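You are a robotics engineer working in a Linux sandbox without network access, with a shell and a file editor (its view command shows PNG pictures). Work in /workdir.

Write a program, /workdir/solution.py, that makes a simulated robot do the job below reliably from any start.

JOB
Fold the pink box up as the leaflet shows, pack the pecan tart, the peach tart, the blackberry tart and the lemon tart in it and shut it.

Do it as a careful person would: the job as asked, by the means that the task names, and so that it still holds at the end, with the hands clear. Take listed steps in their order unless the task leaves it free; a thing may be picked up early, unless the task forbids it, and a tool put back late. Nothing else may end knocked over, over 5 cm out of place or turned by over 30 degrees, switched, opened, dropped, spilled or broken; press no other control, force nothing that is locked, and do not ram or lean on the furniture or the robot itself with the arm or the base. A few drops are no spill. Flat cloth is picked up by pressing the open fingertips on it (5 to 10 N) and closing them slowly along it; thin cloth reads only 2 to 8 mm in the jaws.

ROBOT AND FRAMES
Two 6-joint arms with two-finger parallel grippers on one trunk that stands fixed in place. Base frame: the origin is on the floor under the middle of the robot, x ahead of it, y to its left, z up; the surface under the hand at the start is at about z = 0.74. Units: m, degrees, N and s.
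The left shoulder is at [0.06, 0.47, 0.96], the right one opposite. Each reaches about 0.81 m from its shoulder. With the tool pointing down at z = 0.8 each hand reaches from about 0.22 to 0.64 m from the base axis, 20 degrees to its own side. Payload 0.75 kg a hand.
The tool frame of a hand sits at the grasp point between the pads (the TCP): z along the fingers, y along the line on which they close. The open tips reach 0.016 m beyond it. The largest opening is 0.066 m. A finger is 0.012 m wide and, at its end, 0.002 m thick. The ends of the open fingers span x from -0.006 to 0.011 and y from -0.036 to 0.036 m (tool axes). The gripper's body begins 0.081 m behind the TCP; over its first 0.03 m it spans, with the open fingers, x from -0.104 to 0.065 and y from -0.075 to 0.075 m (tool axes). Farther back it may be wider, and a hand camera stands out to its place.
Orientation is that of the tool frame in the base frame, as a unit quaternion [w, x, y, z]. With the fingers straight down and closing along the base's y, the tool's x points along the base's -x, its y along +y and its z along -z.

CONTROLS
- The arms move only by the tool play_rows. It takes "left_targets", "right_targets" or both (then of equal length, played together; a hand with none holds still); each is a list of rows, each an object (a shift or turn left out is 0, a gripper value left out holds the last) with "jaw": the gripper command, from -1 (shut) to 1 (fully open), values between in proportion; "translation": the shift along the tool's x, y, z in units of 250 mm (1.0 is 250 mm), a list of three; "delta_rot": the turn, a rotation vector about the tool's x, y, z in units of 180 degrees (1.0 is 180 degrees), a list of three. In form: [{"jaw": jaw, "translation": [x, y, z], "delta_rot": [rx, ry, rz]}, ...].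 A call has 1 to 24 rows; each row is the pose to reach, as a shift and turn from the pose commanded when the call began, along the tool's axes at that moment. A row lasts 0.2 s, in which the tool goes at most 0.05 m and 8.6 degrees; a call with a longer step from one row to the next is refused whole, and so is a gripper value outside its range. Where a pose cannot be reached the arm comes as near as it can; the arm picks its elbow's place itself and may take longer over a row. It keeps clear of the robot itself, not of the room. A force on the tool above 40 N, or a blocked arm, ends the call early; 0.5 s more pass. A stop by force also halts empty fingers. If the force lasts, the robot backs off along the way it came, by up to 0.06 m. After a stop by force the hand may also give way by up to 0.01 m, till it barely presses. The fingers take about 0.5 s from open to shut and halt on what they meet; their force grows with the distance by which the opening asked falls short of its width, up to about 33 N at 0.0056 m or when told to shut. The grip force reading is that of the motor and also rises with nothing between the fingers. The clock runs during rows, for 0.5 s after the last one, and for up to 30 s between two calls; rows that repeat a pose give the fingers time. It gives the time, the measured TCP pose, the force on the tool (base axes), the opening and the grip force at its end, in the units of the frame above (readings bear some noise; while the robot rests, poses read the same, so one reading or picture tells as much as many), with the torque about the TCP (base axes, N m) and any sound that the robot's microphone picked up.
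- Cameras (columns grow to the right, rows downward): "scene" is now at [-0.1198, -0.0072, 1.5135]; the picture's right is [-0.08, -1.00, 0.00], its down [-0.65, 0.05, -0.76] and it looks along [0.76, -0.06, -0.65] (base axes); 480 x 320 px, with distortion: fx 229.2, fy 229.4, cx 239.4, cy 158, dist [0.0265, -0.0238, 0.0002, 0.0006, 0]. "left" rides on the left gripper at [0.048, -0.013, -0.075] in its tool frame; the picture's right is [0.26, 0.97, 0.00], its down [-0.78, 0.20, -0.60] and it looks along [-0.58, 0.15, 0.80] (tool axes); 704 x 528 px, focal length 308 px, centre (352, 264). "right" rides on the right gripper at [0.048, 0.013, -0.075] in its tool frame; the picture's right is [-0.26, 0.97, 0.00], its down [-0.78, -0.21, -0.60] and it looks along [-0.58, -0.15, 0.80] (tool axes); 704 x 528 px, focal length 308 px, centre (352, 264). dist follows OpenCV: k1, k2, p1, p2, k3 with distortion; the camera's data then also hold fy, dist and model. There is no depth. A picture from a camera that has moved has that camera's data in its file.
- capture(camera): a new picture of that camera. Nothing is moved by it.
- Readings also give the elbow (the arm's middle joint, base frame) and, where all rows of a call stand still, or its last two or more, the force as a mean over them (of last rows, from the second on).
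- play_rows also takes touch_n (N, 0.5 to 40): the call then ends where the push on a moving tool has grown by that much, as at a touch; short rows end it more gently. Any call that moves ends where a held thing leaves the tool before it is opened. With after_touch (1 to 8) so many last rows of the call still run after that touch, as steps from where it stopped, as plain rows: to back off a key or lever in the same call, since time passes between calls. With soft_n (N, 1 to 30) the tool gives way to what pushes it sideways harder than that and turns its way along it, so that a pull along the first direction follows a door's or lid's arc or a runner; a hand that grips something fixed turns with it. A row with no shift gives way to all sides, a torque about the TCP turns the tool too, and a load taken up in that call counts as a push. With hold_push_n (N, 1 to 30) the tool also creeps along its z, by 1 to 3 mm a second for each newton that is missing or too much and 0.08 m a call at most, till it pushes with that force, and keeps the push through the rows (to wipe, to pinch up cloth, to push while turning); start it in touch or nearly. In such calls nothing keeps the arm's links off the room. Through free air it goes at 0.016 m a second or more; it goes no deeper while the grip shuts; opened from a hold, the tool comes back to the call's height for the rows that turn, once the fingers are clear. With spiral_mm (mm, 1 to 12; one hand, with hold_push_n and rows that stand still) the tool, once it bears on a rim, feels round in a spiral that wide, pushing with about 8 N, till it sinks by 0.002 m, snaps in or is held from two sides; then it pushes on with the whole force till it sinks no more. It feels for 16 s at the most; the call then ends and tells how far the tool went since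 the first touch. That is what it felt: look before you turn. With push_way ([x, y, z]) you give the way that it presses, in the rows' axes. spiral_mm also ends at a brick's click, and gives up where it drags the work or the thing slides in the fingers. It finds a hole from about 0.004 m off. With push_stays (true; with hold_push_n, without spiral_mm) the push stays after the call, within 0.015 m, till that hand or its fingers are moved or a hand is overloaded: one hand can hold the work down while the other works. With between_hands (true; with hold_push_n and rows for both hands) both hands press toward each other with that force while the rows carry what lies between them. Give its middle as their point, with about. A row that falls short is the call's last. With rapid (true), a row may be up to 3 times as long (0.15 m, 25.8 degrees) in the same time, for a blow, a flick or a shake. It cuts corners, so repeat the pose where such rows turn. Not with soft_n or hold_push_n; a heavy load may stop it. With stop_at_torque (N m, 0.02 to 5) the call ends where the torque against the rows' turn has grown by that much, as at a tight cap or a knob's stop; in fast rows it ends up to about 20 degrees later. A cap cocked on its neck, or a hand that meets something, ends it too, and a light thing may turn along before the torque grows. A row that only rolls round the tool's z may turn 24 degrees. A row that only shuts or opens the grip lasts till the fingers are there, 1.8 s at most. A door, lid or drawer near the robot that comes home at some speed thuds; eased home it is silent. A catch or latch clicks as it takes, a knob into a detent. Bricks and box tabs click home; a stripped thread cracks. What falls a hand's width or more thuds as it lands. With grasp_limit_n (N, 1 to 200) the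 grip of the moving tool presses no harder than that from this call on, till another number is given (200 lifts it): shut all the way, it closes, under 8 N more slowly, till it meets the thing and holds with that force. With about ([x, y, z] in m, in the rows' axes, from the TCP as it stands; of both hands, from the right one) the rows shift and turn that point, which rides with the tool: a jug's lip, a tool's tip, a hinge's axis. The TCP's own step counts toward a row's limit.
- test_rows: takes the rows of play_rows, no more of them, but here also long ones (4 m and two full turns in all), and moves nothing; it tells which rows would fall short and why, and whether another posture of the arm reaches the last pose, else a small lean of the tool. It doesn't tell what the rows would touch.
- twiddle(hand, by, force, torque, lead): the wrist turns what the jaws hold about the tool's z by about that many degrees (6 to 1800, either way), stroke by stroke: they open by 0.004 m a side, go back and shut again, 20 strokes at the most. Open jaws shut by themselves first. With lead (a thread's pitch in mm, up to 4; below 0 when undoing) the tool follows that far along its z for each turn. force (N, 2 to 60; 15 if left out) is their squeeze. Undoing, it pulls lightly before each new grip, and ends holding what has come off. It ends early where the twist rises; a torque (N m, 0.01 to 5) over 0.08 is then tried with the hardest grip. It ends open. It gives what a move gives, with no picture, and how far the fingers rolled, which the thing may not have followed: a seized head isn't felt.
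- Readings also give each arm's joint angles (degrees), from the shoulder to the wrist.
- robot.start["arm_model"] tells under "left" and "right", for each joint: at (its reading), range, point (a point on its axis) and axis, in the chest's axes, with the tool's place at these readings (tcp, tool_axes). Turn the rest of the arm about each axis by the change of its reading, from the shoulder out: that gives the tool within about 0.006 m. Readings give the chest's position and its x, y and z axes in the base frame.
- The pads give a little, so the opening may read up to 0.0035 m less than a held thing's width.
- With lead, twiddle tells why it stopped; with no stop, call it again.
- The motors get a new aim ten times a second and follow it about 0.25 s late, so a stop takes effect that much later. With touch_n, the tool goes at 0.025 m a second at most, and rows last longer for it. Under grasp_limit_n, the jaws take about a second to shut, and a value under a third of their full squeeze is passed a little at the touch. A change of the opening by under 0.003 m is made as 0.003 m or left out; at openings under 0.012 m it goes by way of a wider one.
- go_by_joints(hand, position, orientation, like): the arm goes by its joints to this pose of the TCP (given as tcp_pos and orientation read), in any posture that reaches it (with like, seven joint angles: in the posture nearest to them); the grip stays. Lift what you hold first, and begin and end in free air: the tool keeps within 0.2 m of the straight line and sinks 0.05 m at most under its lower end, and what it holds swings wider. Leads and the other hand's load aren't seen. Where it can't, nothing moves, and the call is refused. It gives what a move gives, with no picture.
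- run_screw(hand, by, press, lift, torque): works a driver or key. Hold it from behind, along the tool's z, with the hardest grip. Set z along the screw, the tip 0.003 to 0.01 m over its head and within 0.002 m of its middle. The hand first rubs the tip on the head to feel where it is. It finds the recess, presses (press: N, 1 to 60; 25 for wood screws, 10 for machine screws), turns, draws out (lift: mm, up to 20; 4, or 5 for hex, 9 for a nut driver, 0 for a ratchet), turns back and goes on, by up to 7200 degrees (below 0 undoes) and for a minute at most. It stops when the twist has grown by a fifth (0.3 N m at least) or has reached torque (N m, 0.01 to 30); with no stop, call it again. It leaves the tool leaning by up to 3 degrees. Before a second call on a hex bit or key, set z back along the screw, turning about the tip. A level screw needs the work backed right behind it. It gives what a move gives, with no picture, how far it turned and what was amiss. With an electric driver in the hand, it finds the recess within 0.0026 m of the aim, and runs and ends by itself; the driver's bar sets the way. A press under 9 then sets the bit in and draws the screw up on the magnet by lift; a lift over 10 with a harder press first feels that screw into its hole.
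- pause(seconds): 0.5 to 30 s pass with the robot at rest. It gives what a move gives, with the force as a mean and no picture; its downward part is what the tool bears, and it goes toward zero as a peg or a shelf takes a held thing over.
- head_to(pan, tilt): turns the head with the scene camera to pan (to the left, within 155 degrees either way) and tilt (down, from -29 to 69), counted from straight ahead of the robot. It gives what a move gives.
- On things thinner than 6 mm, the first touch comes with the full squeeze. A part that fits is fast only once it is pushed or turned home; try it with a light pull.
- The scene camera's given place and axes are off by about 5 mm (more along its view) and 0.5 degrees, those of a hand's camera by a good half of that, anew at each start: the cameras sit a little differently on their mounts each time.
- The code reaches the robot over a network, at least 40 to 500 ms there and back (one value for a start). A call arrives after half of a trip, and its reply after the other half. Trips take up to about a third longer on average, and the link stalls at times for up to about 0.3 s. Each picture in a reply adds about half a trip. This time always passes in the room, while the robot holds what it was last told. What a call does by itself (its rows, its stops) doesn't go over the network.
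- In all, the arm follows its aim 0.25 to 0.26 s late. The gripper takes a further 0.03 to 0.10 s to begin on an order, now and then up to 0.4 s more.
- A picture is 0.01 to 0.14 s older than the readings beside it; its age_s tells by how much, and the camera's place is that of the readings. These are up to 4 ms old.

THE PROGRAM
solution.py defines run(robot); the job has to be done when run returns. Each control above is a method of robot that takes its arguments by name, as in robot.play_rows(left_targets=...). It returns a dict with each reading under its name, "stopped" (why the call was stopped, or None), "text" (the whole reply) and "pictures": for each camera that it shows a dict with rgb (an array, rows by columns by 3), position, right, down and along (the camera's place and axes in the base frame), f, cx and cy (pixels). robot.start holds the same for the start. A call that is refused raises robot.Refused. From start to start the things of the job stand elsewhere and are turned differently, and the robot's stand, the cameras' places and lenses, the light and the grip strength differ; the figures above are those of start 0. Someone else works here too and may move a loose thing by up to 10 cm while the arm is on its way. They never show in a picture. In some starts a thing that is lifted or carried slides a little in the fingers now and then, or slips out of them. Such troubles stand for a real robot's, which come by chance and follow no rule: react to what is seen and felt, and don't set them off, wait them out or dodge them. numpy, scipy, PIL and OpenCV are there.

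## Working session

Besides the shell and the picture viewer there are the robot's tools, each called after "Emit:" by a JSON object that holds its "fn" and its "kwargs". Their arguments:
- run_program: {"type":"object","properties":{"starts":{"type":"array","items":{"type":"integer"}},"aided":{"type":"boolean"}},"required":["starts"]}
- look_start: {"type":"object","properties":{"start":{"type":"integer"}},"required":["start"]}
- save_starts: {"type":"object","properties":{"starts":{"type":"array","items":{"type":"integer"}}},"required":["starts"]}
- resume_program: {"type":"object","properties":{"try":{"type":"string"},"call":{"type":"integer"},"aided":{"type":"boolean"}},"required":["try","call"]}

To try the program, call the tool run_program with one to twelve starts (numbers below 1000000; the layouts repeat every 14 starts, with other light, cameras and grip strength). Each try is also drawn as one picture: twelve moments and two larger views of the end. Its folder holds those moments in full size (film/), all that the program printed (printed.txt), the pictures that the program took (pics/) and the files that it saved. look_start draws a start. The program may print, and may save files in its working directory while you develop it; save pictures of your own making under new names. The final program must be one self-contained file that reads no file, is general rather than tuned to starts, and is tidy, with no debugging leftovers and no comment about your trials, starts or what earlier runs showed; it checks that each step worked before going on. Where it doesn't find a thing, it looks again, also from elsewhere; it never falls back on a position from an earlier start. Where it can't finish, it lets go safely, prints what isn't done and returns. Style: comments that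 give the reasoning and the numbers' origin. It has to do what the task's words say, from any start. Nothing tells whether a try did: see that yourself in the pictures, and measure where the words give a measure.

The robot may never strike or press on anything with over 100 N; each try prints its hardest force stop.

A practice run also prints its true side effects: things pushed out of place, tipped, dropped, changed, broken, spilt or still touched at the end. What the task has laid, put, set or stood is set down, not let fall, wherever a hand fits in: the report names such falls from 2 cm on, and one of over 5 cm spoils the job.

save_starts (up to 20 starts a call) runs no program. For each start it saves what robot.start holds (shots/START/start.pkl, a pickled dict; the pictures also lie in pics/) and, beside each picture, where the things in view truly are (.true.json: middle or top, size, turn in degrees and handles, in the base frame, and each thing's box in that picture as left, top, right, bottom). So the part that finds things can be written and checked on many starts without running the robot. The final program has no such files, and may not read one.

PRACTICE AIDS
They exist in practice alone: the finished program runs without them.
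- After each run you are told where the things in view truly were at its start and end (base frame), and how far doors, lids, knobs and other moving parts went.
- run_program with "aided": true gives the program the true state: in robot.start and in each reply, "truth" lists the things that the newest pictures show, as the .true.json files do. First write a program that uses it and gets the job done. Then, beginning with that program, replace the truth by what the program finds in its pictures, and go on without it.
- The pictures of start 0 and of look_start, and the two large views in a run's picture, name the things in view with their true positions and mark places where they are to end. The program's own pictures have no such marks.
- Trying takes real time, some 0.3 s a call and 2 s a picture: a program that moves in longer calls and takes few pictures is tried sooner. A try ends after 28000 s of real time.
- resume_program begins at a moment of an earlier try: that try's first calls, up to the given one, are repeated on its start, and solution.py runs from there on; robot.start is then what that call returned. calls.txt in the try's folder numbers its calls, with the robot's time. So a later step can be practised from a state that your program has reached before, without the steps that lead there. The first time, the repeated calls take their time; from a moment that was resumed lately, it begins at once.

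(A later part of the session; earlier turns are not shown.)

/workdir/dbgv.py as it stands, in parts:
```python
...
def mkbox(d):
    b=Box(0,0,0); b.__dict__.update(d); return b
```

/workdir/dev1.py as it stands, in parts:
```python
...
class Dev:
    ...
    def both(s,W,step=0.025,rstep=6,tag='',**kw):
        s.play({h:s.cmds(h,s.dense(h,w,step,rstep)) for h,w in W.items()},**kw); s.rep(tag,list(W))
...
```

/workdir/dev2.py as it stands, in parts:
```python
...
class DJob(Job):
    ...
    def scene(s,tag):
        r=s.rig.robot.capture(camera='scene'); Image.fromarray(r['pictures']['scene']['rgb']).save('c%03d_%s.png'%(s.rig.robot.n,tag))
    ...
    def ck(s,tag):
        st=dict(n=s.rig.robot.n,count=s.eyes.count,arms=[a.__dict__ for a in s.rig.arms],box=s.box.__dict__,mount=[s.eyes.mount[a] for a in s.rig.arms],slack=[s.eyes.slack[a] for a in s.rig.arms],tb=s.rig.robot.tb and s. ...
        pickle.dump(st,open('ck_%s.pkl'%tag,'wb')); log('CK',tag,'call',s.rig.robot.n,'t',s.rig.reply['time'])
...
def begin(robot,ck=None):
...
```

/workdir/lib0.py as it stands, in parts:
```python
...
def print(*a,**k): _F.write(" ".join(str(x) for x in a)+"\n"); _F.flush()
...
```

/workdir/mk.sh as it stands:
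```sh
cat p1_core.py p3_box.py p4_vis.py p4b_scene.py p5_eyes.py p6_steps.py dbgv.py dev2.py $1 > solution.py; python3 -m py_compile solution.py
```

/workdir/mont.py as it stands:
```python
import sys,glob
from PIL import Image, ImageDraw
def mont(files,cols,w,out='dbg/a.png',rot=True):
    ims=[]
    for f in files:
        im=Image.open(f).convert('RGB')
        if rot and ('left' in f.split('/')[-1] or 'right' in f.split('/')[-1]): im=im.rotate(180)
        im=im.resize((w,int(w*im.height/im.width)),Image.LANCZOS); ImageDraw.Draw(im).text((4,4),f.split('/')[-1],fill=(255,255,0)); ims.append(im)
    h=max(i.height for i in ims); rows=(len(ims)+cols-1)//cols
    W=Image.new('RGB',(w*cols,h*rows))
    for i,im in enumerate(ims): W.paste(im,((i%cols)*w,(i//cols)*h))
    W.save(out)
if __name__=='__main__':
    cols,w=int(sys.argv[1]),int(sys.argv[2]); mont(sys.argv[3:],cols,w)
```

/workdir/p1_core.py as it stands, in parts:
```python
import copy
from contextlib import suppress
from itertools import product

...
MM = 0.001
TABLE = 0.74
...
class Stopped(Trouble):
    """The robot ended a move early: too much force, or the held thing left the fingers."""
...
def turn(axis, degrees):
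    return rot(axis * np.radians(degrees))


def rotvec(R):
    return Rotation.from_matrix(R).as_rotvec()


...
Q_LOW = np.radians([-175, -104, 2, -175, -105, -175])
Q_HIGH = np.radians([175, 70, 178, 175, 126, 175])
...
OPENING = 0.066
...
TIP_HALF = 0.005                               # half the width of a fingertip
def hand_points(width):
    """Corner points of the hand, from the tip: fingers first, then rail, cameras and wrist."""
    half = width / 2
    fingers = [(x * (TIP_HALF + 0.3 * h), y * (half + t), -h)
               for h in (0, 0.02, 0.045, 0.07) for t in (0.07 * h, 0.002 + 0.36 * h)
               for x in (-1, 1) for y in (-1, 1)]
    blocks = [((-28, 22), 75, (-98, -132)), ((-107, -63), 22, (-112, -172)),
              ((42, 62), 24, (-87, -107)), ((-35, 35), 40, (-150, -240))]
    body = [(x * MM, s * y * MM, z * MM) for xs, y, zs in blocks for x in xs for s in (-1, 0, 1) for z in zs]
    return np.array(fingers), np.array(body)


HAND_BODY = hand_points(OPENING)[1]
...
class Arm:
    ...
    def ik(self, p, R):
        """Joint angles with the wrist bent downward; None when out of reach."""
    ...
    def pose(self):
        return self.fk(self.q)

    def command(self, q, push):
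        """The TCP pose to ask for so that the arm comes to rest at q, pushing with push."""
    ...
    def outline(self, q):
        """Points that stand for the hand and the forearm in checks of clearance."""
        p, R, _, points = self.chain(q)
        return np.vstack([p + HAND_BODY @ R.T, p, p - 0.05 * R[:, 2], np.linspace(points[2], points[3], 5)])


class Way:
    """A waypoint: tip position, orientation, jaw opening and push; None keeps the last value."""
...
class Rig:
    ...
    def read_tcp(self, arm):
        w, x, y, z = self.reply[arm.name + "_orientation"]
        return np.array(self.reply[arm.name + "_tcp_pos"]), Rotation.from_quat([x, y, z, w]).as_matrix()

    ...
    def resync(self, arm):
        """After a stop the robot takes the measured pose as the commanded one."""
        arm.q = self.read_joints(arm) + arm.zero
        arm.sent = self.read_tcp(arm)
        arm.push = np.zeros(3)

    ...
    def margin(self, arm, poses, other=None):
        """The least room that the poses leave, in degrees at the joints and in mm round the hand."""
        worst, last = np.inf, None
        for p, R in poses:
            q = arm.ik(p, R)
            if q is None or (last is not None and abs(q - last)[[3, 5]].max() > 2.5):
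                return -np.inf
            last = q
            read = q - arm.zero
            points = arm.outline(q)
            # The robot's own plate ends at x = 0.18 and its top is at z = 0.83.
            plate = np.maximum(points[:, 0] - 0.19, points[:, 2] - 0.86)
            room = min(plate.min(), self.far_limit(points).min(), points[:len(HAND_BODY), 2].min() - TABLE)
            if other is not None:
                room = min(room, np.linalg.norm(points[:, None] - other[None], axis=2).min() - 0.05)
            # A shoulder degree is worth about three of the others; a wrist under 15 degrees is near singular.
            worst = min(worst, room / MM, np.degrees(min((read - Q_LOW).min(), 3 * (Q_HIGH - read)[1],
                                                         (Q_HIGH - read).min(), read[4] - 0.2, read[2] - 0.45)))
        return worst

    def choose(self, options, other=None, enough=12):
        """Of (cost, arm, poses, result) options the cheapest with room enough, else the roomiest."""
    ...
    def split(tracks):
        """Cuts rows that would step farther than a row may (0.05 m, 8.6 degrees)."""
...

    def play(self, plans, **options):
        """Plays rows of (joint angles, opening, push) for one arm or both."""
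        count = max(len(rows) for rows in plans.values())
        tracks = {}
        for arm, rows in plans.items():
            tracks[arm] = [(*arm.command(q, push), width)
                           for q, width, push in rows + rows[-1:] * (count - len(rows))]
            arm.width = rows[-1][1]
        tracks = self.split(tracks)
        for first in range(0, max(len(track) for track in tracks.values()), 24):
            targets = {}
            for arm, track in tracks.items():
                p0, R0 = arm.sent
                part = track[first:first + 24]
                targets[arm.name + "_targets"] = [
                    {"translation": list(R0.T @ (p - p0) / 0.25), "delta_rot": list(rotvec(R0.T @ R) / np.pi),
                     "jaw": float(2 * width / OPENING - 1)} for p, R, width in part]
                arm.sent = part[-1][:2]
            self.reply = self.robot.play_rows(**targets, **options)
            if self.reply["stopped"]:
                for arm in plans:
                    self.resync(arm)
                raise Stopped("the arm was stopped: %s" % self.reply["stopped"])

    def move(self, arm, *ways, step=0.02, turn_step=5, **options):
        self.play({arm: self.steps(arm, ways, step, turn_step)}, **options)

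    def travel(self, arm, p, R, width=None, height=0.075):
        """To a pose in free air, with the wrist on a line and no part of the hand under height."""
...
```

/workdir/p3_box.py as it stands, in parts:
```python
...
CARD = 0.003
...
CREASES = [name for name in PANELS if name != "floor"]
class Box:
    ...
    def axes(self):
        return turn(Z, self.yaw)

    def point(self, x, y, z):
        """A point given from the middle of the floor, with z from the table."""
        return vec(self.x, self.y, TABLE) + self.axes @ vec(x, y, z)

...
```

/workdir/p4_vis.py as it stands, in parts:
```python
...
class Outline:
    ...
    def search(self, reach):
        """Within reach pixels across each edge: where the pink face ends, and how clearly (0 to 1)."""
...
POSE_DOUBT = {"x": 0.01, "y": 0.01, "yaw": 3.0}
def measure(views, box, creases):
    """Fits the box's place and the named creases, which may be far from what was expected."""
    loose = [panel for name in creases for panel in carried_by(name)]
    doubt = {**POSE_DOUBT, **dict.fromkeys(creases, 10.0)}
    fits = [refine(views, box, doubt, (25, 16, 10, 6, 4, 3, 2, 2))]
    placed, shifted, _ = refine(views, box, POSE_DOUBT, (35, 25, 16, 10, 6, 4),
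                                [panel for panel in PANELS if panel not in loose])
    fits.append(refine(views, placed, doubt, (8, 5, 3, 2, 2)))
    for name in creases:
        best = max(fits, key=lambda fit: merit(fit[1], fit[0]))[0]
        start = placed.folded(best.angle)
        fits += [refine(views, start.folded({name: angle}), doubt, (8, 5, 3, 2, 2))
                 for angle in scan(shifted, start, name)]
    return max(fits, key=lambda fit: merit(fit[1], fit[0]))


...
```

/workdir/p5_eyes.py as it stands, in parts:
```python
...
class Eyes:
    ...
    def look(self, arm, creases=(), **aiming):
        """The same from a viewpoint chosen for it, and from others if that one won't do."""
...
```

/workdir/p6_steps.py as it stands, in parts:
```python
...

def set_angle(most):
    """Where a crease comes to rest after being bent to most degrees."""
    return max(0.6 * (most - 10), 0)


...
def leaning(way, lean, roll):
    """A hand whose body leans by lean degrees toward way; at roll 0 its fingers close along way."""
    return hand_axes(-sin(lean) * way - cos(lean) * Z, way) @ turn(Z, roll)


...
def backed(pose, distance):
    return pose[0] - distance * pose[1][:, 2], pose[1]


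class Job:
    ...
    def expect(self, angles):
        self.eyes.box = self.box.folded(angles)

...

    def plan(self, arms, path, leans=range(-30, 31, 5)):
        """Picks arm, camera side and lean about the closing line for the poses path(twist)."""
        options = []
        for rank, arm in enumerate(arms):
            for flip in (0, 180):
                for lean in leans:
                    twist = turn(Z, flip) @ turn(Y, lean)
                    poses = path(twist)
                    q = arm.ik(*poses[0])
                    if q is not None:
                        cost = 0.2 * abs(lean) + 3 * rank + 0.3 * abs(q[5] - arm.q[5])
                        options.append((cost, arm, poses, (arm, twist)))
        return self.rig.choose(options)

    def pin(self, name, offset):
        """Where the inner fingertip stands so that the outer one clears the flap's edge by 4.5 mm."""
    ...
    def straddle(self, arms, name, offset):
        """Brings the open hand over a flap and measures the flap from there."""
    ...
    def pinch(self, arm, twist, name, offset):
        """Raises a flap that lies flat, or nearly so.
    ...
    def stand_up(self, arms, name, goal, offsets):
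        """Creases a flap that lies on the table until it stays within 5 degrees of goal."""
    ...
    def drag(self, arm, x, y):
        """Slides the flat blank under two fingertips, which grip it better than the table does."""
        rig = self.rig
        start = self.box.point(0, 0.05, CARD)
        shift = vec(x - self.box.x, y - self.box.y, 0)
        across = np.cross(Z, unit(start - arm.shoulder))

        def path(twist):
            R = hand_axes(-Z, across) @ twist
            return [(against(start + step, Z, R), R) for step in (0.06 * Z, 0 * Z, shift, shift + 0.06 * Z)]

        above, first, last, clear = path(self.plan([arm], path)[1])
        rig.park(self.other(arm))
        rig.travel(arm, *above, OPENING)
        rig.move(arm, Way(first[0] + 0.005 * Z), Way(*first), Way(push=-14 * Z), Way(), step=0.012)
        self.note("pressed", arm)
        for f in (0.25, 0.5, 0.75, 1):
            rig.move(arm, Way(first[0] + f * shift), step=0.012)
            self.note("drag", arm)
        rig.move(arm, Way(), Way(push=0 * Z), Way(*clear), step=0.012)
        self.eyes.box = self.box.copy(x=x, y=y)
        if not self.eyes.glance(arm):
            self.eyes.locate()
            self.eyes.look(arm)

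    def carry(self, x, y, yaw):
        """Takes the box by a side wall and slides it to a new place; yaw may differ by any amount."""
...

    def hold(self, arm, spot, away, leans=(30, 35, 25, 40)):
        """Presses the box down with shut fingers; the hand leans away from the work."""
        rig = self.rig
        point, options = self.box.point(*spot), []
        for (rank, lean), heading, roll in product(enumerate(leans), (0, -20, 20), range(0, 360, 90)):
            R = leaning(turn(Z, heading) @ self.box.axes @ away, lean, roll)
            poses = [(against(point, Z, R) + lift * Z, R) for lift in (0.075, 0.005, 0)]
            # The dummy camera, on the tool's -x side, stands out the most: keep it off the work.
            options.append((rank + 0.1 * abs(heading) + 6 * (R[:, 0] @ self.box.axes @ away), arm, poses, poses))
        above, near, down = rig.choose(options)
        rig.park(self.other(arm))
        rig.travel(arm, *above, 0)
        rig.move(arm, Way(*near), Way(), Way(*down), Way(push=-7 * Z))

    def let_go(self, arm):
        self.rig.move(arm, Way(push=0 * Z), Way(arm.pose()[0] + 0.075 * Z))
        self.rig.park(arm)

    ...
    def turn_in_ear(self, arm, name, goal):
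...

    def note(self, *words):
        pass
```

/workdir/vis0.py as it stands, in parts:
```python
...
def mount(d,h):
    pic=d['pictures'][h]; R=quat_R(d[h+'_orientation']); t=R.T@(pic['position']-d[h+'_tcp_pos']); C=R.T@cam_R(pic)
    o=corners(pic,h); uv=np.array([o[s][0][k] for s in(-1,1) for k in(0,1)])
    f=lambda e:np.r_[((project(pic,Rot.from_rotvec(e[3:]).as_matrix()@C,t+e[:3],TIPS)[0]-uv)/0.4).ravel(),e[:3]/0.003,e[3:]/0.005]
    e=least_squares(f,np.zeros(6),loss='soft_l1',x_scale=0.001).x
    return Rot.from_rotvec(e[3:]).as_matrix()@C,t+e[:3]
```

```bash
cd /workdir && python3 - <<'E'
s=open('p1_core.py').read()
old=s[s.index('    def play(self, plans, **options):'):s.index('    def move(self, arm')]
new='''    def play(self, plans, carrying=False, **options):
        """Plays rows of (joint angles, opening, push) for one arm or both."""
        count = max(len(rows) for rows in plans.values())
        tracks = {}
        for arm, rows in plans.items():
            tracks[arm] = [(*arm.command(q, push), width)
                           for q, width, push in rows + rows[-1:] * (count - len(rows))]
            arm.width = rows[-1][1]
        while all(tracks.values()):
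            tracks, targets = self.split(tracks), {}
            for arm, track in tracks.items():
                p0, R0 = arm.sent
                targets[arm.name + "_targets"] = [
                    {"translation": list(R0.T @ (p - p0) / 0.25), "delta_rot": list(rotvec(R0.T @ R) / np.pi),
                     "jaw": float(2 * width / OPENING - 1)} for p, R, width in track[:24]]
                arm.sent = track[:24][-1][:2]
            self.reply = self.robot.play_rows(**targets, **options)
            done, reason = 24, self.reply["stopped"]
            if reason:
                # While folding, the robot takes card that slides off a pad for a load that was lost.
                row = re.search(r"row (\\d+).*left the tool", reason)
                if carrying or not row:
                    for arm in plans:
                        self.resync(arm)
                    raise Stopped("the arm was stopped: %s" % reason)
                done = max(int(row.group(1)) - 1, 1)
                for arm in plans:
                    arm.sent = self.read_tcp(arm)
            tracks = {arm: track[done:] for arm, track in tracks.items()}

'''
s=s.replace(old,new).replace('import copy\n','import copy\nimport re\n')
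open('p1_core.py','w').write(s)
s=open('p6_steps.py').read()
s=s.replace('''        self.note("pressed", arm)
        for f in (0.25, 0.5, 0.75, 1):
            rig.move(arm, Way(first[0] + f * shift), step=0.012)
            self.note("drag", arm)
        rig.move(arm, Way(), Way(push''','''        rig.move(arm, Way(*last), Way(), Way(push''')
open('p6_steps.py','w').write(s)
E
cat > e1.py <<'E'
def main(robot):
    j,_=begin(robot,'023_start8/ck_cal.pkl'); rig,eyes=j.rig,j.eyes; L,R=rig.arms
    j.drag(L,0.43,0.23)
    j.stand_up([L],'side+',73,[0.0]); j.ck('s1')
    j.stand_up([L],'side-',73,[0.0]); j.ck('s2')
    for k in range(1):
        arm,tw=j.straddle([L],'wall top',0); j.pinch(arm,tw,'wall top',0); eyes.look(arm,['wall top','inner wall'])
    j.ck('wt')
    j.carry(0.43,0.04,0); j.ck('st')
    j.hold(L,(0,0.05,CARD),Y)
    for n in ('front ear-','front ear+'): j.turn_in_ear(R,n,80)
    j.ck('fe')
E
sh mk.sh e1.py
```

```text
(no output)
```

Emit:
{"fn": "resume_program", "kwargs": {"try": "023_start8", "call": 22, "aided": true}}

```text
start 8: the program ran to its end; ended at 379 s after 158 calls; force stops 0; side effects: tart box is still touched; picture: runs/038_start8/film.png
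truly, at the start (base frame, m): pink box middle [0.445, 0.049, 0.741], turned 1.0 degrees; pecan tart middle [0.453, -0.267, 0.755], turned -179.0 degrees; pink box inside top [0.445, 0.051, 0.743], turned 1.0 degrees; peach tart middle [0.371, -0.269, 0.755], turned -142.0 degrees; blackberry tart middle [0.455, -0.357, 0.755], turned -105.0 degrees; lemon tart middle [0.373, -0.359, 0.755], turned -68.0 degrees; small baking sheet middle [0.413, -0.313, 0.744], turned -179.0 degrees; pink box left side middle [0.343, 0.048, 0.741], turned to -0.0 degrees (shut 90.0, open 0.0); pink box left front ear middle [0.344, -0.059, 0.741], turned to -0.0 degrees (shut 90.0, open 0.0); pink box left back ear middle [0.342, 0.155, 0.741], turned to 0.0 degrees (shut 90.0, open 0.0); pink box front wall middle [0.446, -0.058, 0.741], turned to -0.0 degrees (shut 90.0, open 0.0); pink box wall top middle [0.446, -0.087, 0.741], turned to -0.0 degrees (shut 90.0, open 0.0); pink box inner wall middle [0.446, -0.115, 0.741], turned to 0.0 degrees (shut 90.0, open 0.0); pink box back wall middle [0.444, 0.157, 0.741], turned to -0.0 degrees (shut 90.0, open 0.0); pink box left lid wing middle [0.351, 0.261, 0.741], turned to 0.0 degrees (shut 90.0, open 0.0); pink box right side middle [0.547, 0.05, 0.741], turned to -0.0 degrees (shut 90.0, open 0.0)
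truly, at the end (base frame, m): pink box middle [0.432, 0.039, 0.741], turned 1.0 degrees; pecan tart middle [0.453, -0.267, 0.755], turned -179.0 degrees; pink box inside top [0.432, 0.041, 0.743], turned 1.0 degrees; peach tart middle [0.371, -0.269, 0.755], turned -142.0 degrees; blackberry tart middle [0.455, -0.357, 0.755], turned -105.0 degrees; lemon tart middle [0.373, -0.359, 0.755], turned -68.0 degrees; pink box back wall middle [0.431, 0.147, 0.741], turned to 0.1 degrees (shut 90.0, open 0.0); pink box left back ear middle [0.345, 0.145, 0.765], turned to 0.2 degrees (shut 90.0, open 0.0); pink box right back ear middle [0.52, 0.148, 0.764], turned to 0.1 degrees (shut 90.0, open 0.0); pink box left side middle [0.347, 0.038, 0.765], turned to 69.2 degrees (shut 90.0, open 0.0); pink box right side middle [0.521, 0.041, 0.764], turned to 60.6 degrees (shut 90.0, open 0.0); pink box lid middle [0.429, 0.249, 0.742], turned to -0.1 degrees (shut 90.0, open 0.0); pink box left front ear middle [0.375, -0.043, 0.776], turned to 83.6 degrees (shut 90.0, open 0.0); pink box right front ear middle [0.498, -0.045, 0.778], turned to 74.9 degrees (shut 90.0, open 0.0); pink box front wall middle [0.434, -0.068, 0.742], turned to 0.0 degrees (shut 90.0, open 0.0); pink box inner wall middle [0.435, -0.125, 0.745], turned to -1.3 degrees (shut 90.0, open 0.0)
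truly, parts that move: pink box left side turns from 90 (shut) to 0 (open) degrees: -0 at the start, -0 to 126.9 on the way, 69.2 at the end; pink box left front ear turns from 90 (shut) to 0 (open) degrees: -0 at the start, -0 to 150.3 on the way, 83.6 at the end; pink box left back ear turns from 90 (shut) to 0 (open) degrees: 0 at the start, 0 to 0.3 on the way, 0.2 at the end; pink box front wall turns from 90 (shut) to 0 (open) degrees: -0 at the start, -0.2 to 0.4 on the way, 0 at the end; pink box wall top turns from 90 (shut) to 0 (open) degrees: -0 at the start, -0.1 to 23.9 on the way, 7.6 at the end; pink box inner wall turns from 90 (shut) to 0 (open) degrees: 0 at the start, -1.3 to 14.5 on the way, -1.3 at the end; pink box back wall turns from 90 (shut) to 0 (open) degrees: -0 at the start, -0.1 to 0.2 on the way, 0.1 at the end; pink box left lid wing turns from 90 (shut) to 0 (open) degrees: 0 at the start, 0 to 0.2 on the way, 0.2 at the end
```

```bash
cd /workdir && cut -c1-170 runs/038_start8/log.txt | grep -v '^#[0-9]* t[0-9]' | head -70
```

```text
LOOK9 FAILED (430.0 230.0 0.7)  sup 10/132 sd  | true (435.0 191.0 2.0) 
LOOK10  (433.7 194.3 2.2)  sup 212/213 sd  | true (435.0 191.0 2.0) 
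LOOK11  (434.9 193.1 2.4)  sup 112/115 sd 1.1 | true (435.0 191.0 2.0) 
#39 pinch L e[ 0.6 -0.3 -0.3] F[13 -7  8] w59.7 (435.0 191.0 2.0) S+=3
LOOK12  (440.8 193.3 3.7) S+=5 sup 117/117 sd 1.2 | true (441.0 190.0 4.0) S+=5
#51 pinch L e[ 0.4 -0.1 -0.2] F[10 -6  9] w58.5 (441.0 191.0 4.0) S+=8
LOOK13  (431.7 193.9 4.4) S+=18 sup 106/114 sd 1.3 | true (432.0 190.0 4.0) S+=19
#62 pinch L e[-1.4 -0.9 -0.2] F[ 6 -2 10] w57.7 (431.0 191.0 4.0) S+=22
LOOK14  (419.4 193.9 5.0) S+=30 sup 92/101 sd 1.2 | true (420.0 191.0 5.0) S+=30
#73 pinch L e[-6.4  0.2 -1. ] F[ 0  0 15] w44.9 (421.0 191.0 5.0) S+=52
LOOK15  (412.8 193.3 5.4) S+=36 sup 89/102 sd 1.1 | true (413.0 190.0 5.0) S+=36
#81 pinch L e[-7.8 -1.3 -0.8] F[-4  1 12] w38.2 (417.0 189.0 5.0) S+=64
LOOK16  (412.3 193.5 6.6) S+=44 sup 94/104 sd 1.0 | true (412.0 190.0 7.0) S+=44
#90 most 131 inset 24 L e[ 3.6  3.7 -0.1] F[ 7 -3 15] w18.3 (409.0 191.0 7.0) S+=124
LOOK17  (405.3 194.2 6.5) S+=70 sup 174/181 sd 0.3 | true (405.0 191.0 6.0) S+=69
CK s1 call 94 t 188.6
LOOK18  (404.7 194.5 6.6)  sup 127/128 sd 1.2 | true (405.0 191.0 6.0) 
#99 pinch L e[ 0.1  1.  -0.4] F[-6  4 20] w60.5 (405.0 191.0 6.0) S+=69 S-=3
LOOK19  (408.3 195.1 7.0) S-=19 sup 116/130 sd 1.1 | true (409.0 191.0 7.0) S-=19
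#111 pinch L e[ 2.1 -0.6 -0.2] F[-4  4 22] w59.7 (408.0 191.0 7.0) S+=69 S-=23
LOOK20  (417.2 194.6 7.5) S-=36 sup 102/117 sd 1.0 | true (418.0 192.0 7.0) S-=36
#123 pinch L e[ 8.   0.5 -0.4] F[ 3  2 17] w38.6 (415.0 192.0 7.0) S+=69 S-=62
LOOK21  (414.4 190.6 6.2) S-=43 sup 108/123 sd 1.0 | true (415.0 188.0 6.0) S-=44
#132 most 131 inset 24 L e[-3.4  1.  -0.8] F[-13   6  22] w16.8 (416.0 188.0 6.0) S+=68 S-=127
LOOK22  (421.7 191.1 6.1) S-=71 sup 163/194 sd 0.4 | true (422.0 188.0 6.0) S-=71
CK s2 call 136 t 274.3
LOOK23  (422.5 190.4 6.1) WT=4 IW=-5 sup 73/80 sd 6.1 7.0 | true (422.0 188.0 6.0) 
#143 pinch L e[-2.6  0.9  0.1] F[  9 -10  11] w60.5 (422.0 188.0 6.0) S+=68 S-=71 WT=2 IW=1
LOOK24  (421.5 197.9 4.7) WT=14 IW=-8 sup 136/153 sd 6.0 6.6 | true (422.0 195.0 5.0) WT=8 IW=-1
CK wt call 151 t 301.9
#154 grip L e[ 0.7 -1.4  0.4] F[-1  2  2] w2.0 (422.0 195.0 5.0) S+=68 S-=71 WT=8 IW=-1
#155 carried L e[0.4 0.5 0.4] F[-4  8  2] w2.0 (430.0 41.0 1.0) S+=68 S-=71 WT=8 IW=-1
LOOK25  (429.7 44.2 1.2) S+=67 S-=71 sup 164/178 sd 0.5 0.6 | true (430.0 41.0 1.0) S+=68 S-=71
CK st call 158 t 321.7
#164 ear 143 R e[ 2.9 -1.3  0.9] F[-3 -6  2] w0.0 (432.0 40.0 1.0) S+=68 S-=81 FE-=149 WT=8 IW=-1
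LOOK26  (431.2 42.1 0.9) FE-=85 sup 234/312 sd 0.4 | true (432.0 40.0 1.0) FE-=84
#170 ear 143 R e[ 1.4 -2.  -1.1] F[-9 -9  3] w0.0 (432.0 40.0 1.0) S+=61 S-=69 FE+=134 FE-=84 WT=8 IW=-1
LOOK27 FAILED (431.2 42.1 0.9) FE+=80 sup 128/243 sd 0.5 | true (432.0 40.0 1.0) FE+=75
LOOK28 FAILED (431.2 42.1 0.9) FE+=80 sup 95/279 sd 0.9 | true (432.0 40.0 1.0) FE+=75
LOOK29 FAILED (431.2 42.1 0.9) FE+=80 sup 160/346 sd 1.6 | true (432.0 40.0 1.0) FE+=75
LOOK30  (432.4 42.6 1.1) FE+=80 sup 168/251 sd 10.0 | true (432.0 39.0 1.0) FE+=75
CK fe call 180 t 379.0
```

```bash
cd /workdir && python3 mont.py 3 640 runs/038_start8/v024_left.png runs/038_start8/v025_left.png runs/038_start8/v026_right.png runs/038_start8/v027_right.png runs/038_start8/v029_right.png runs/038_start8/v030_right.png; ls runs/038_start8/film
```

```text
00_42s.png
01_61s.png
02_82s.png
03_102s.png
04_125s.png
05_147s.png
06_165s.png
07_199s.png
08_235s.png
09_277s.png
10_328s.png
11_379s.png
```

View /workdir/dbg/a.png

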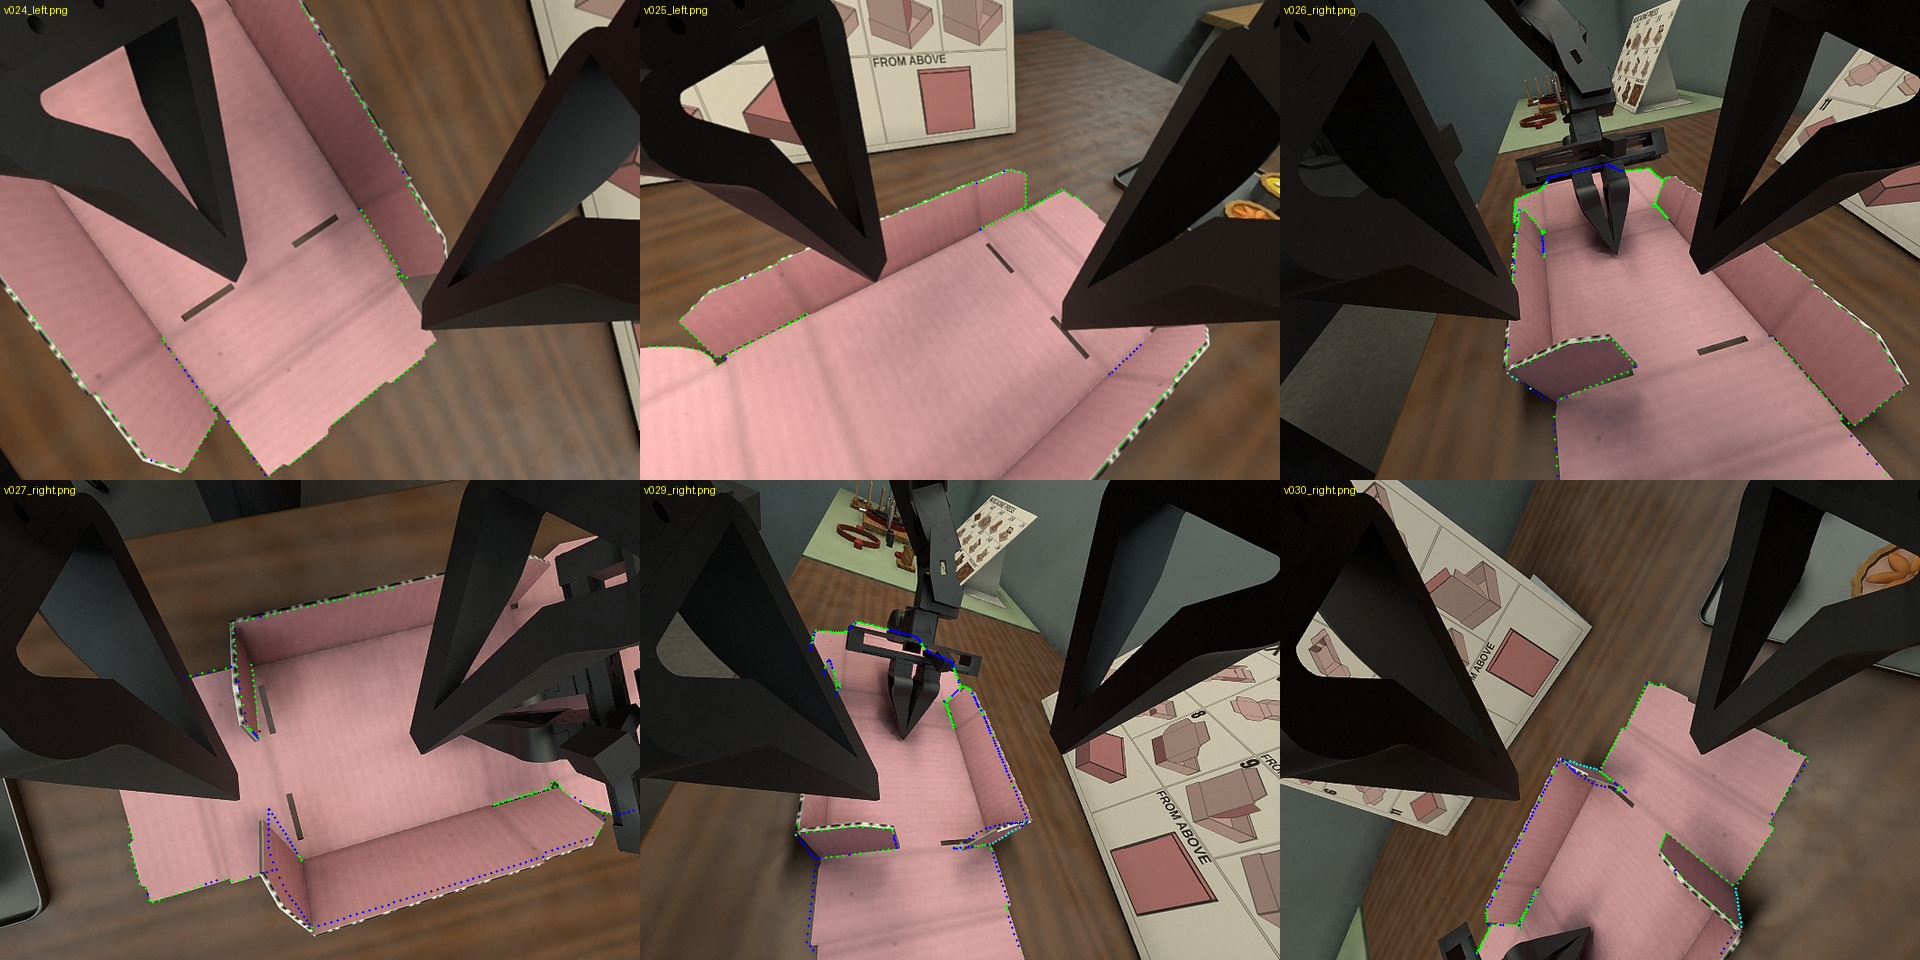

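```bash
cd /workdir && tail -3 runs/038_start8/calls.txt | cut -c1-150; python3 - <<'E'
s=open('p4_vis.py').read()
s=s.replace('''    doubt = {**POSE_DOUBT, **dict.fromkeys(creases, 10.0)}
    fits =''','''    # Any flap that stands up may have been nudged by a few degrees.
    doubt = {**POSE_DOUBT, **{name: 3.0 for name in CREASES if box.angle[name] > 5}, **dict.fromkeys(creases, 10.0)}
    fits =''')
open('p4_vis.py','w').write(s)
s=open('p6_steps.py').read()
s=s.replace('''    def note(self, *words):''','''    def roll_front(self, arm):
        """Raises the front wall and rolls the inner wall over the ears, in one stroke."""
        rig, box, other = self.rig, self.box, self.other(arm)
        front = box.axes @ -Y

        def path(twist):
            ways = []
            for y, z, lean, span in FRONT_STROKE:
                R = leaning(front, lean, 0)
                tip = box.point(0, y * MM, z * MM) + span * MM / 2 * R[:, 1]
                ways.append(Way(tip + TIP_HALF * abs((R @ twist)[2, 0]) * Z, R @ twist, span * MM))
            return ways

        ways = path(self.plan([arm], lambda twist: [(way.p, way.R) for way in path(twist)], other)[1])
        rig.travel(arm, ways[0].p, ways[0].R, 0)
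        for k, way in enumerate(ways[1:]):
            rig.move(arm, way, step=0.006)
            self.note("front %s" % (FRONT_STROKE[k + 1],), arm)
        rig.move(arm, Way(width=0), *[Way()] * 8, grasp_limit_n=15)
        self.note("squeezed", arm)
        self.scene("squeezed")
        rig.move(arm, Way(width=0.03), Way(), Way(), Way(*backed(arm.pose(), 0.07)), grasp_limit_n=200)
        self.note("released", arm)
        self.expect({"front wall": 90, "wall top": 90, "inner wall": 90, "side+": 88, "side-": 88,
                     "front ear+": 90, "front ear-": 90})

    def note(self, *words):''')
s=s.replace('''def set_angle(most):''','''# The stroke for the front wall: the inner fingertip's y and z (mm, box axes), the hand's lean
# toward the front (degrees) and the jaws' span (mm).
FRONT_STROKE = [(-205, 40, 40, 0), (-198, 2, 40, 0), (-182, 3, 40, 0), (-174, 18, 40, 0), (-158, 36, 40, 0),
                (-135, 55, 35, 0), (-110, 68, 25, 20), (-85, 73, 15, 30), (-65, 70, 5, 40), (-50, 58, 0, 45),
                (-50, 44, 0, 42), (-57, 34, 0, 29), (-66, 27, 0, 19), (-69, 25, 0, 16)]


def set_angle(most):''')
s=s.replace('''    def plan(self, arms, path, leans=range(-30, 31, 5)):''','''    def plan(self, arms, path, other=None, leans=range(-30, 31, 5)):''')
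s=s.replace('''        return self.rig.choose(options)

    def pin''','''        return self.rig.choose(options, other and other.outline(other.q))

    def pin''')
open('p6_steps.py','w').write(s)
E
cat > e2.py <<'E'
def main(robot):
    j,_=begin(robot,'038_start8/ck_fe.pkl'); rig,eyes=j.rig,j.eyes; L,R=rig.arms
    eyes.look(R,['side+','front ear+'])
    j.roll_front(R)
    eyes.look(R,['front wall','wall top','inner wall','side+','side-'])
    j.ck('fw')
E
sh mk.sh e2.py
```

```text
178 378.2 s play_rows
179 379.0 s play_rows
180 379.1 s capture
```

Emit:
{"fn": "resume_program", "kwargs": {"try": "038_start8", "call": 180, "aided": true}}

```text
start 8: the program ran to its end; ended at 384 s after 2 calls; force stops 0; side effects: tart box is still touched; picture: runs/039_start8/film.png
truly, at the start (base frame, m): pink box middle [0.445, 0.049, 0.741], turned 1.0 degrees; pecan tart middle [0.453, -0.267, 0.755], turned -179.0 degrees; pink box inside top [0.445, 0.051, 0.743], turned 1.0 degrees; peach tart middle [0.371, -0.269, 0.755], turned -142.0 degrees; blackberry tart middle [0.455, -0.357, 0.755], turned -105.0 degrees; lemon tart middle [0.373, -0.359, 0.755], turned -68.0 degrees; small baking sheet middle [0.413, -0.313, 0.744], turned -179.0 degrees; pink box left side middle [0.343, 0.048, 0.741], turned to -0.0 degrees (shut 90.0, open 0.0); pink box left front ear middle [0.344, -0.059, 0.741], turned to -0.0 degrees (shut 90.0, open 0.0); pink box left back ear middle [0.342, 0.155, 0.741], turned to 0.0 degrees (shut 90.0, open 0.0); pink box front wall middle [0.446, -0.058, 0.741], turned to -0.0 degrees (shut 90.0, open 0.0); pink box wall top middle [0.446, -0.087, 0.741], turned to -0.0 degrees (shut 90.0, open 0.0);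 pink box inner wall middle [0.446, -0.115, 0.741], turned to 0.0 degrees (shut 90.0, open 0.0); pink box back wall middle [0.444, 0.157, 0.741], turned to -0.0 degrees (shut 90.0, open 0.0); pink box left lid wing middle [0.351, 0.261, 0.741], turned to 0.0 degrees (shut 90.0, open 0.0); pink box right side middle [0.547, 0.05, 0.741], turned to -0.0 degrees (shut 90.0, open 0.0)
truly, at the end (base frame, m): pink box middle [0.432, 0.039, 0.741], turned 1.0 degrees; pecan tart middle [0.453, -0.267, 0.755], turned -179.0 degrees; pink box inside top [0.432, 0.041, 0.743], turned 1.0 degrees; peach tart middle [0.371, -0.269, 0.755], turned -142.0 degrees; blackberry tart middle [0.455, -0.357, 0.755], turned -105.0 degrees; lemon tart middle [0.373, -0.359, 0.755], turned -68.0 degrees; pink box back wall middle [0.431, 0.147, 0.741], turned to 0.1 degrees (shut 90.0, open 0.0); pink box right front ear middle [0.498, -0.045, 0.778], turned to 74.9 degrees (shut 90.0, open 0.0); pink box left back ear middle [0.345, 0.145, 0.765], turned to 0.2 degrees (shut 90.0, open 0.0); pink box right back ear middle [0.52, 0.147, 0.764], turned to 0.1 degrees (shut 90.0, open 0.0); pink box left side middle [0.347, 0.038, 0.765], turned to 69.2 degrees (shut 90.0, open 0.0); pink box right side middle [0.521, 0.041, 0.764], turned to 60.6 degrees (shut 90.0, open 0.0); pink box front wall middle [0.434, -0.068, 0.742], turned to 0.0 degrees (shut 90.0, open 0.0); pink box wall top middle [0.434, -0.097, 0.742], turned to 7.6 degrees (shut 90.0, open 0.0); pink box inner wall middle [0.435, -0.125, 0.745], turned to -1.3 degrees (shut 90.0, open 0.0); pink box left front ear middle [0.375, -0.043, 0.776], turned to 83.6 degrees (shut 90.0, open 0.0)
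truly, parts that move: pink box left side turns from 90 (shut) to 0 (open) degrees: -0 at the start, -0 to 126.9 on the way, 69.2 at the end; pink box left front ear turns from 90 (shut) to 0 (open) degrees: -0 at the start, -0 to 150.3 on the way, 83.6 at the end; pink box left back ear turns from 90 (shut) to 0 (open) degrees: 0 at the start, 0 to 0.3 on the way, 0.2 at the end; pink box front wall turns from 90 (shut) to 0 (open) degrees: -0 at the start, -0.2 to 0.4 on the way, 0 at the end; pink box wall top turns from 90 (shut) to 0 (open) degrees: -0 at the start, -0.1 to 23.9 on the way, 7.6 at the end; pink box inner wall turns from 90 (shut) to 0 (open) degrees: 0 at the start, -1.3 to 14.5 on the way, -1.3 at the end; pink box back wall turns from 90 (shut) to 0 (open) degrees: -0 at the start, -0.1 to 0.2 on the way, 0.1 at the end; pink box left lid wing turns from 90 (shut) to 0 (open) degrees: 0 at the start, 0 to 0.2 on the way, 0.2 at the end
```

```bash
cd /workdir && cut -c1-190 runs/039_start8/log.txt | head -50
```

```text
LOOK31  (431.8 42.7 1.2) S+=60 FE+=76 sup 245/320 sd 0.5 0.7 0.5 0.4 1.0 | true (432.0 39.0 1.0) S+=61 FE+=75
Traceback (most recent call last):
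  File "solution.py", line 1446, in run
    try: main(robot)
         ~~~~^^^^^^^
  File "solution.py", line 1451, in main
    j.roll_front(R)
    ~~~~~~~~~~~~^^^
  File "solution.py", line 1350, in roll_front
    ways = path(self.plan([arm], lambda twist: [(way.p, way.R) for way in path(twist)], other)[1])
                ~~~~~~~~~^^^^^^^^^^^^^^^^^^^^^^^^^^^^^^^^^^^^^^^^^^^^^^^^^^^^^^^^^^^^^^^^^^^^^
  File "solution.py", line 1104, in plan
    return self.rig.choose(options, other and other.outline(other.q))
           ~~~~~~~~~~~~~~~^^^^^^^^^^^^^^^^^^^^^^^^^^^^^^^^^^^^^^^^^^^
  File "solution.py", line 266, in choose
    raise Trouble("no way to reach the work")
<run_path>.Trouble: no way to reach the work
```

```bash
cd /workdir && cat > off.py <<'E'
import pickle
exec(''.join(open('/workdir/'+f).read() for f in('p1_core.py','p3_box.py','p4_vis.py','p4b_scene.py','p5_eyes.py','p6_steps.py','dbgv.py')))
def load(ck):
    st=pickle.load(open('/workdir/runs/'+ck,'rb'))
    class R0: start=st['start']
    j=Job(R0)
    for a,d,m,sl in zip(j.rig.arms,st['arms'],st['mount'],st['slack']): a.__dict__.update(d); j.eyes.mount[a]=m; j.eyes.slack[a]=sl
    j.eyes.box=mkbox(st['box']); return j
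def why(rig,arm,p,R,other=None):
    q=arm.ik(p,R)
    if q is None: return 'unreachable'
    read=q-arm.zero; pts=arm.outline(q)
    d=dict(plate=np.maximum(pts[:,0]-0.19,pts[:,2]-0.86).min()*1e3,far=rig.far_limit(pts).min()*1e3,table=(pts[:len(HAND_BODY),2].min()-TABLE)*1e3,
      other=(np.linalg.norm(pts[:,None]-other.outline(other.q)[None],axis=2).min()-0.05)*1e3 if other else 999,lo=np.degrees((read-Q_LOW).min()),sh=3*np.degrees(Q_HIGH-read)[1],hi=np.degrees((Q_HIGH-read).min()),wr=np.degrees(read[4]-.2),el=np.degrees(read[2]-.45))
    k=min(d,key=d.get); return '%s %.0f q%s'%(k,d[k],np.degrees(read).round().astype(int))
E
cat > t8.py <<'E'
exec(open('off.py').read())
j=load('038_start8/ck_fe.pkl'); box=j.box; L,A=j.rig.arms
for flip,l in ((0,0),(0,15),(0,-15),(180,15),(180,-15)):
  print(flip,l)
  twist=turn(Z,flip)@turn(Y,l)
  for y,z,lean,span in FRONT_STROKE[1::2]:
    R=leaning(box.axes@-Y,lean,0); tip=box.point(0,y*MM,z*MM)+span*MM/2*R[:,1]
    print('  ',y,z,why(j.rig,A,tip,R@twist,L))
E
python3 t8.py
```

```text
0 0
   -198 2 hi 26 q[ 25  40 104  68  40 149]
   -174 18 hi 20 q[ 28  39 102  66  40 155]
   -135 55 hi -3 q[ 34  36  95  49  40 178]
   -85 73 hi 29 q[  44   41   74   13   56 -143]
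   -50 58 other 6 q[  50   56   47    0   78 -130]
   -57 34 other -7 q[  50   58   47    0   76 -130]
   -69 25 other -5 q[  49   57   50    0   73 -130]
0 15
   -198 2 wr 15 q[ 29  36 116 105  27 116]
   -174 18 wr 13 q[ 32  35 114 100  24 124]
   -135 55 wr 7 q[ 39  31 107  64  19 166]
   -85 73 wr 26 q[  48   35   87   -2   38 -128]
   -50 58 other 7 q[  54   47   65  -14   60 -119]
   -57 34 other -6 q[  54   50   65  -14   58 -119]
   -69 25 other -4 q[  54   50   67  -15   56 -118]
0 -15
   -198 2 hi 12 q[ 22  47  89  52  59 163]
   -174 18 hi 8 q[ 25  46  87  52  59 167]
   -135 55 lo -3 q[  31   44   80   44   62 -178]
   -85 73 hi 19 q[  40   51   56   22   77 -148]
   -50 58 unreachable
   -57 34 unreachable
   -69 25 unreachable
180 15
   -198 2 table 21 q[ 22  48  87  52  60 -17]
   -174 18 hi 23 q[ 25  47  85  51  60 -12]
   -135 55 hi 25 q[30 45 78 44 63  3]
   -85 73 hi 17 q[39 53 53 21 79 32]
   -50 58 unreachable
   -57 34 unreachable
   -69 25 unreachable
180 -15
   -198 2 wr 15 q[ 28  36 115 102  27 -61]
   -174 18 wr 13 q[ 32  35 113  98  25 -53]
   -135 55 wr 8 q[ 38  31 106  62  20 -13]
   -85 73 wr 27 q[48 36 85 -2 38 51]
   -50 58 other 6 q[ 54  48  63 -14  61  60]
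   -57 34 other -6 q[ 54  50  63 -14  59  60]
   -69 25 other -4 q[ 53  50  65 -14  57  61]
```

```bash
cd /workdir && python3 - <<'E'
s=open('p1_core.py').read()
s=s.replace('''    body = [(x * MM, s * y * MM, z * MM) for xs, y, zs in blocks for x in xs for s in (-1, 0, 1) for z in zs]''','''    body = [(x * MM, y * MM, z * MM) for xs, side, zs in blocks for x in xs
            for y in np.linspace(-side, side, 2 + side // 25) for z in zs]''')
s=s.replace("other[None], axis=2).min() - 0.05)","other[None], axis=2).min() - 0.035)")
open('p1_core.py','w').write(s)
s=open('p6_steps.py').read()
s=s.replace("leans=(30, 35, 25, 40)","leans=(40, 35, 30, 25)")
open('p6_steps.py','w').write(s)
E
cat > e2.py <<'E'
def main(robot):
    j,_=begin(robot,'038_start8/ck_fe.pkl'); rig,eyes=j.rig,j.eyes; L,R=rig.arms
    eyes.look(R,['side+','front ear+'])
    j.let_go(L); j.hold(L,(0,0.07,CARD),Y); j.ck('h')
    j.roll_front(R)
    eyes.look(R,['front wall','wall top','inner wall','side+','side-'])
    j.ck('fw')
E
sh mk.sh e2.py
```

```text
(no output)
```

Emit:
{"fn": "resume_program", "kwargs": {"try": "038_start8", "call": 180, "aided": true}}

```text
start 8: the program ran to its end; ended at 436 s after 27 calls; force stops 0; side effects: tart box is still touched; picture: runs/040_start8/film.png
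truly, at the start (base frame, m): pink box middle [0.445, 0.049, 0.741], turned 1.0 degrees; pecan tart middle [0.453, -0.267, 0.755], turned -179.0 degrees; pink box inside top [0.445, 0.051, 0.743], turned 1.0 degrees; peach tart middle [0.371, -0.269, 0.755], turned -142.0 degrees; blackberry tart middle [0.455, -0.357, 0.755], turned -105.0 degrees; lemon tart middle [0.373, -0.359, 0.755], turned -68.0 degrees; small baking sheet middle [0.413, -0.313, 0.744], turned -179.0 degrees; pink box left side middle [0.343, 0.048, 0.741], turned to -0.0 degrees (shut 90.0, open 0.0); pink box left front ear middle [0.344, -0.059, 0.741], turned to -0.0 degrees (shut 90.0, open 0.0); pink box left back ear middle [0.342, 0.155, 0.741], turned to 0.0 degrees (shut 90.0, open 0.0); pink box front wall middle [0.446, -0.058, 0.741], turned to -0.0 degrees (shut 90.0, open 0.0); pink box wall top middle [0.446, -0.087, 0.741], turned to -0.0 degrees (shut 90.0, open 0.0); pink box inner wall middle [0.446, -0.115, 0.741], turned to 0.0 degrees (shut 90.0, open 0.0); pink box back wall middle [0.444, 0.157, 0.741], turned to -0.0 degrees (shut 90.0, open 0.0); pink box left lid wing middle [0.351, 0.261, 0.741], turned to 0.0 degrees (shut 90.0, open 0.0); pink box right side middle [0.547, 0.05, 0.741], turned to -0.0 degrees (shut 90.0, open 0.0)
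truly, at the end (base frame, m): pink box middle [0.439, 0.039, 0.741], turned 2.0 degrees; pecan tart middle [0.455, -0.259, 0.755], turned -179.0 degrees; pink box inside top [0.439, 0.041, 0.743], turned 2.0 degrees; pink box back wall middle [0.434, 0.146, 0.742], turned to 0.2 degrees (shut 90.0, open 0.0); pink box left back ear middle [0.35, 0.142, 0.766], turned to 0.2 degrees (shut 90.0, open 0.0); pink box right back ear middle [0.519, 0.15, 0.765], turned to 0.1 degrees (shut 90.0, open 0.0); pink box left side middle [0.354, 0.036, 0.766], turned to 71.4 degrees (shut 90.0, open 0.0); pink box left front ear middle [0.385, -0.045, 0.775], turned to 83.6 degrees (shut 90.0, open 0.0); pink box right side middle [0.524, 0.043, 0.766], turned to 69.7 degrees (shut 90.0, open 0.0); pink box lid middle [0.43, 0.248, 0.742], turned to -0.3 degrees (shut 90.0, open 0.0); pink box inner wall middle [0.444, -0.073, 0.81], turned to 1.5 degrees (shut 90.0, open 0.0); pink box wall top middle [0.444, -0.077, 0.782], turned to 49.7 degrees (shut 90.0, open 0.0); pink box front wall middle [0.443, -0.06, 0.76], turned to 46.4 degrees (shut 90.0, open 0.0); pink box left lid wing middle [0.338, 0.248, 0.742], turned to 0.2 degrees (shut 90.0, open 0.0); pink box right lid wing middle [0.521, 0.255, 0.742], turned to 0.2 degrees (shut 90.0, open 0.0); pink box right front ear middle [0.501, -0.042, 0.775], turned to 79.1 degrees (shut 90.0, open 0.0)
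truly, parts that move: pink box left side turns from 90 (shut) to 0 (open) degrees: -0 at the start, -0 to 81.7 on the way, 71.4 at the end; pink box left front ear turns from 90 (shut) to 0 (open) degrees: -0 at the start, -0 to 130.9 on the way, 83.6 at the end; pink box left back ear turns from 90 (shut) to 0 (open) degrees: 0 at the start, 0 to 0.2 on the way, 0.2 at the end; pink box front wall turns from 90 (shut) to 0 (open) degrees: -0 at the start, -0 to 92.8 on the way, 46.4 at the end; pink box wall top turns from 90 (shut) to 0 (open) degrees: -0 at the start, -0 to 88.5 on the way, 49.7 at the end; pink box inner wall turns from 90 (shut) to 0 (open) degrees: 0 at the start, -1.3 to 14 on the way, 1.5 at the end; pink box back wall turns from 90 (shut) to 0 (open) degrees: -0 at the start, -0 to 0.2 on the way, 0.2 at the end; pink box left lid wing turns from 90 (shut) to 0 (open) degrees: 0 at the start, 0 to 0.2 on the way, 0.2 at the end
```

```bash
cd /workdir && cut -c1-190 runs/040_start8/log.txt | head -50
```

```text
LOOK31  (431.8 42.8 1.2) S+=60 FE+=76 sup 236/308 sd 0.5 0.7 0.5 0.4 1.0 | true (432.0 39.0 1.0) S+=61 FE+=75
CK h call 188 t 404.5
#190 front (-198, 2, 40, 0) R e[0.1 0.3 0.8] F[-5 -4  6] w0.0 (434.0 38.0 1.0) S+=61 S-=69 FE+=75 WT=8 IW=-1
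#191 front (-182, 3, 40, 0) R e[ 3.2 -6.8 -1.9] F[-8 -8  5] w0.0 (435.0 38.0 1.0) S+=61 S-=69 FE+=75 WT=7 IW=-1
#192 front (-174, 18, 40, 0) R e[  6.  -12.2  -4.1] F[ 0 -5 -4] w0.0 (436.0 39.0 2.0) S+=61 S-=69 FE+=75 WT=15 IW=3
#193 front (-158, 36, 40, 0) R e[ 10.6 -14.6  -0.6] F[-2 -8 -2] w0.0 (438.0 40.0 3.0) S+=61 S-=69 FE+=75 FE-=83 WT=32 IW=14
#194 front (-135, 55, 35, 0) R e[ 6.1 -7.8 -1.8] F[ 1 -3 -6] w0.0 (438.0 40.0 3.0) S+=61 S-=69 FE+=75 FE-=83 FW=14 WT=54 IW=11
#195 front (-110, 68, 25, 20) R e[ 5.5 -6.5  0.3] F[-6 -7  1] w19.9 (438.0 40.0 3.0) S+=61 S-=69 FE+=75 FE-=83 FW=32 WT=64 IW=11
#196 front (-85, 73, 15, 30) R e[ 4.9 -3.9  0.3] F[-5 -8  3] w30.0 (438.0 40.0 3.0) S+=61 S-=69 FE+=77 FE-=83 FW=51 WT=70 IW=10
#197 front (-65, 70, 5, 40) R e[ 4.7 -3.   2.7] F[-6 -9  3] w40.2 (439.0 40.0 3.0) S+=61 S-=69 FE+=94 FE-=90 FW=68 WT=69 IW=10
#198 front (-50, 58, 0, 45) R e[3.9 1.5 8.2] F[-4 -7  7] w46.0 (439.0 40.0 3.0) S+=66 S-=73 FE+=122 FE-=116 FW=85 WT=68 IW=10
#199 front (-50, 44, 0, 42) R e[ 3.5  9.8 15.6] F[-3 -2 11] w43.7 (439.0 40.0 3.0) S+=73 S-=78 FE+=138 FE-=129 FW=93 WT=68 IW=10
#200 front (-57, 34, 0, 29) R e[ 3.5 15.9 23. ] F[ 9 13 17] w29.6 (439.0 40.0 3.0) S+=77 S-=81 FE+=141 FE-=131 FW=91 WT=72 IW=12
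#201 front (-66, 27, 0, 19) R e[ 3.8 17.8 31.1] F[ 8 13 13] w19.9 (439.0 40.0 3.0) S+=77 S-=81 FE+=134 FE-=123 FW=84 WT=78 IW=12
#202 front (-69, 25, 0, 16) R e[ 3.9 18.9 33.5] F[ 5  8 13] w16.4 (439.0 40.0 3.0) S+=76 S-=81 FE+=132 FE-=120 FW=82 WT=79 IW=12
#203 squeezed R e[ 4.2 17.  34. ] F[ 5 10 14] w0.0 (439.0 39.0 3.0) S+=77 S-=82 FE+=122 FE-=110 FW=70 WT=88 IW=11
#205 released R e[-0.1 -0.2 -1.2] F[ 2  1 -5] w30.0 (439.0 39.0 2.0) S+=70 S-=71 FE+=79 FE-=84 FW=56 WT=54 IW=2
LOOK32  (438.4 42.5 2.6) S+=70 S-=72 FW=43 WT=103 IW=81 sup 186/294 sd 0.7 1.6 0.4 0.5 1.0 3.1 2.9 | true (439.0 39.0 2.0) S+=70 S-=71 FW=46 WT=50 IW=2
CK fw call 207 t 436.2
```

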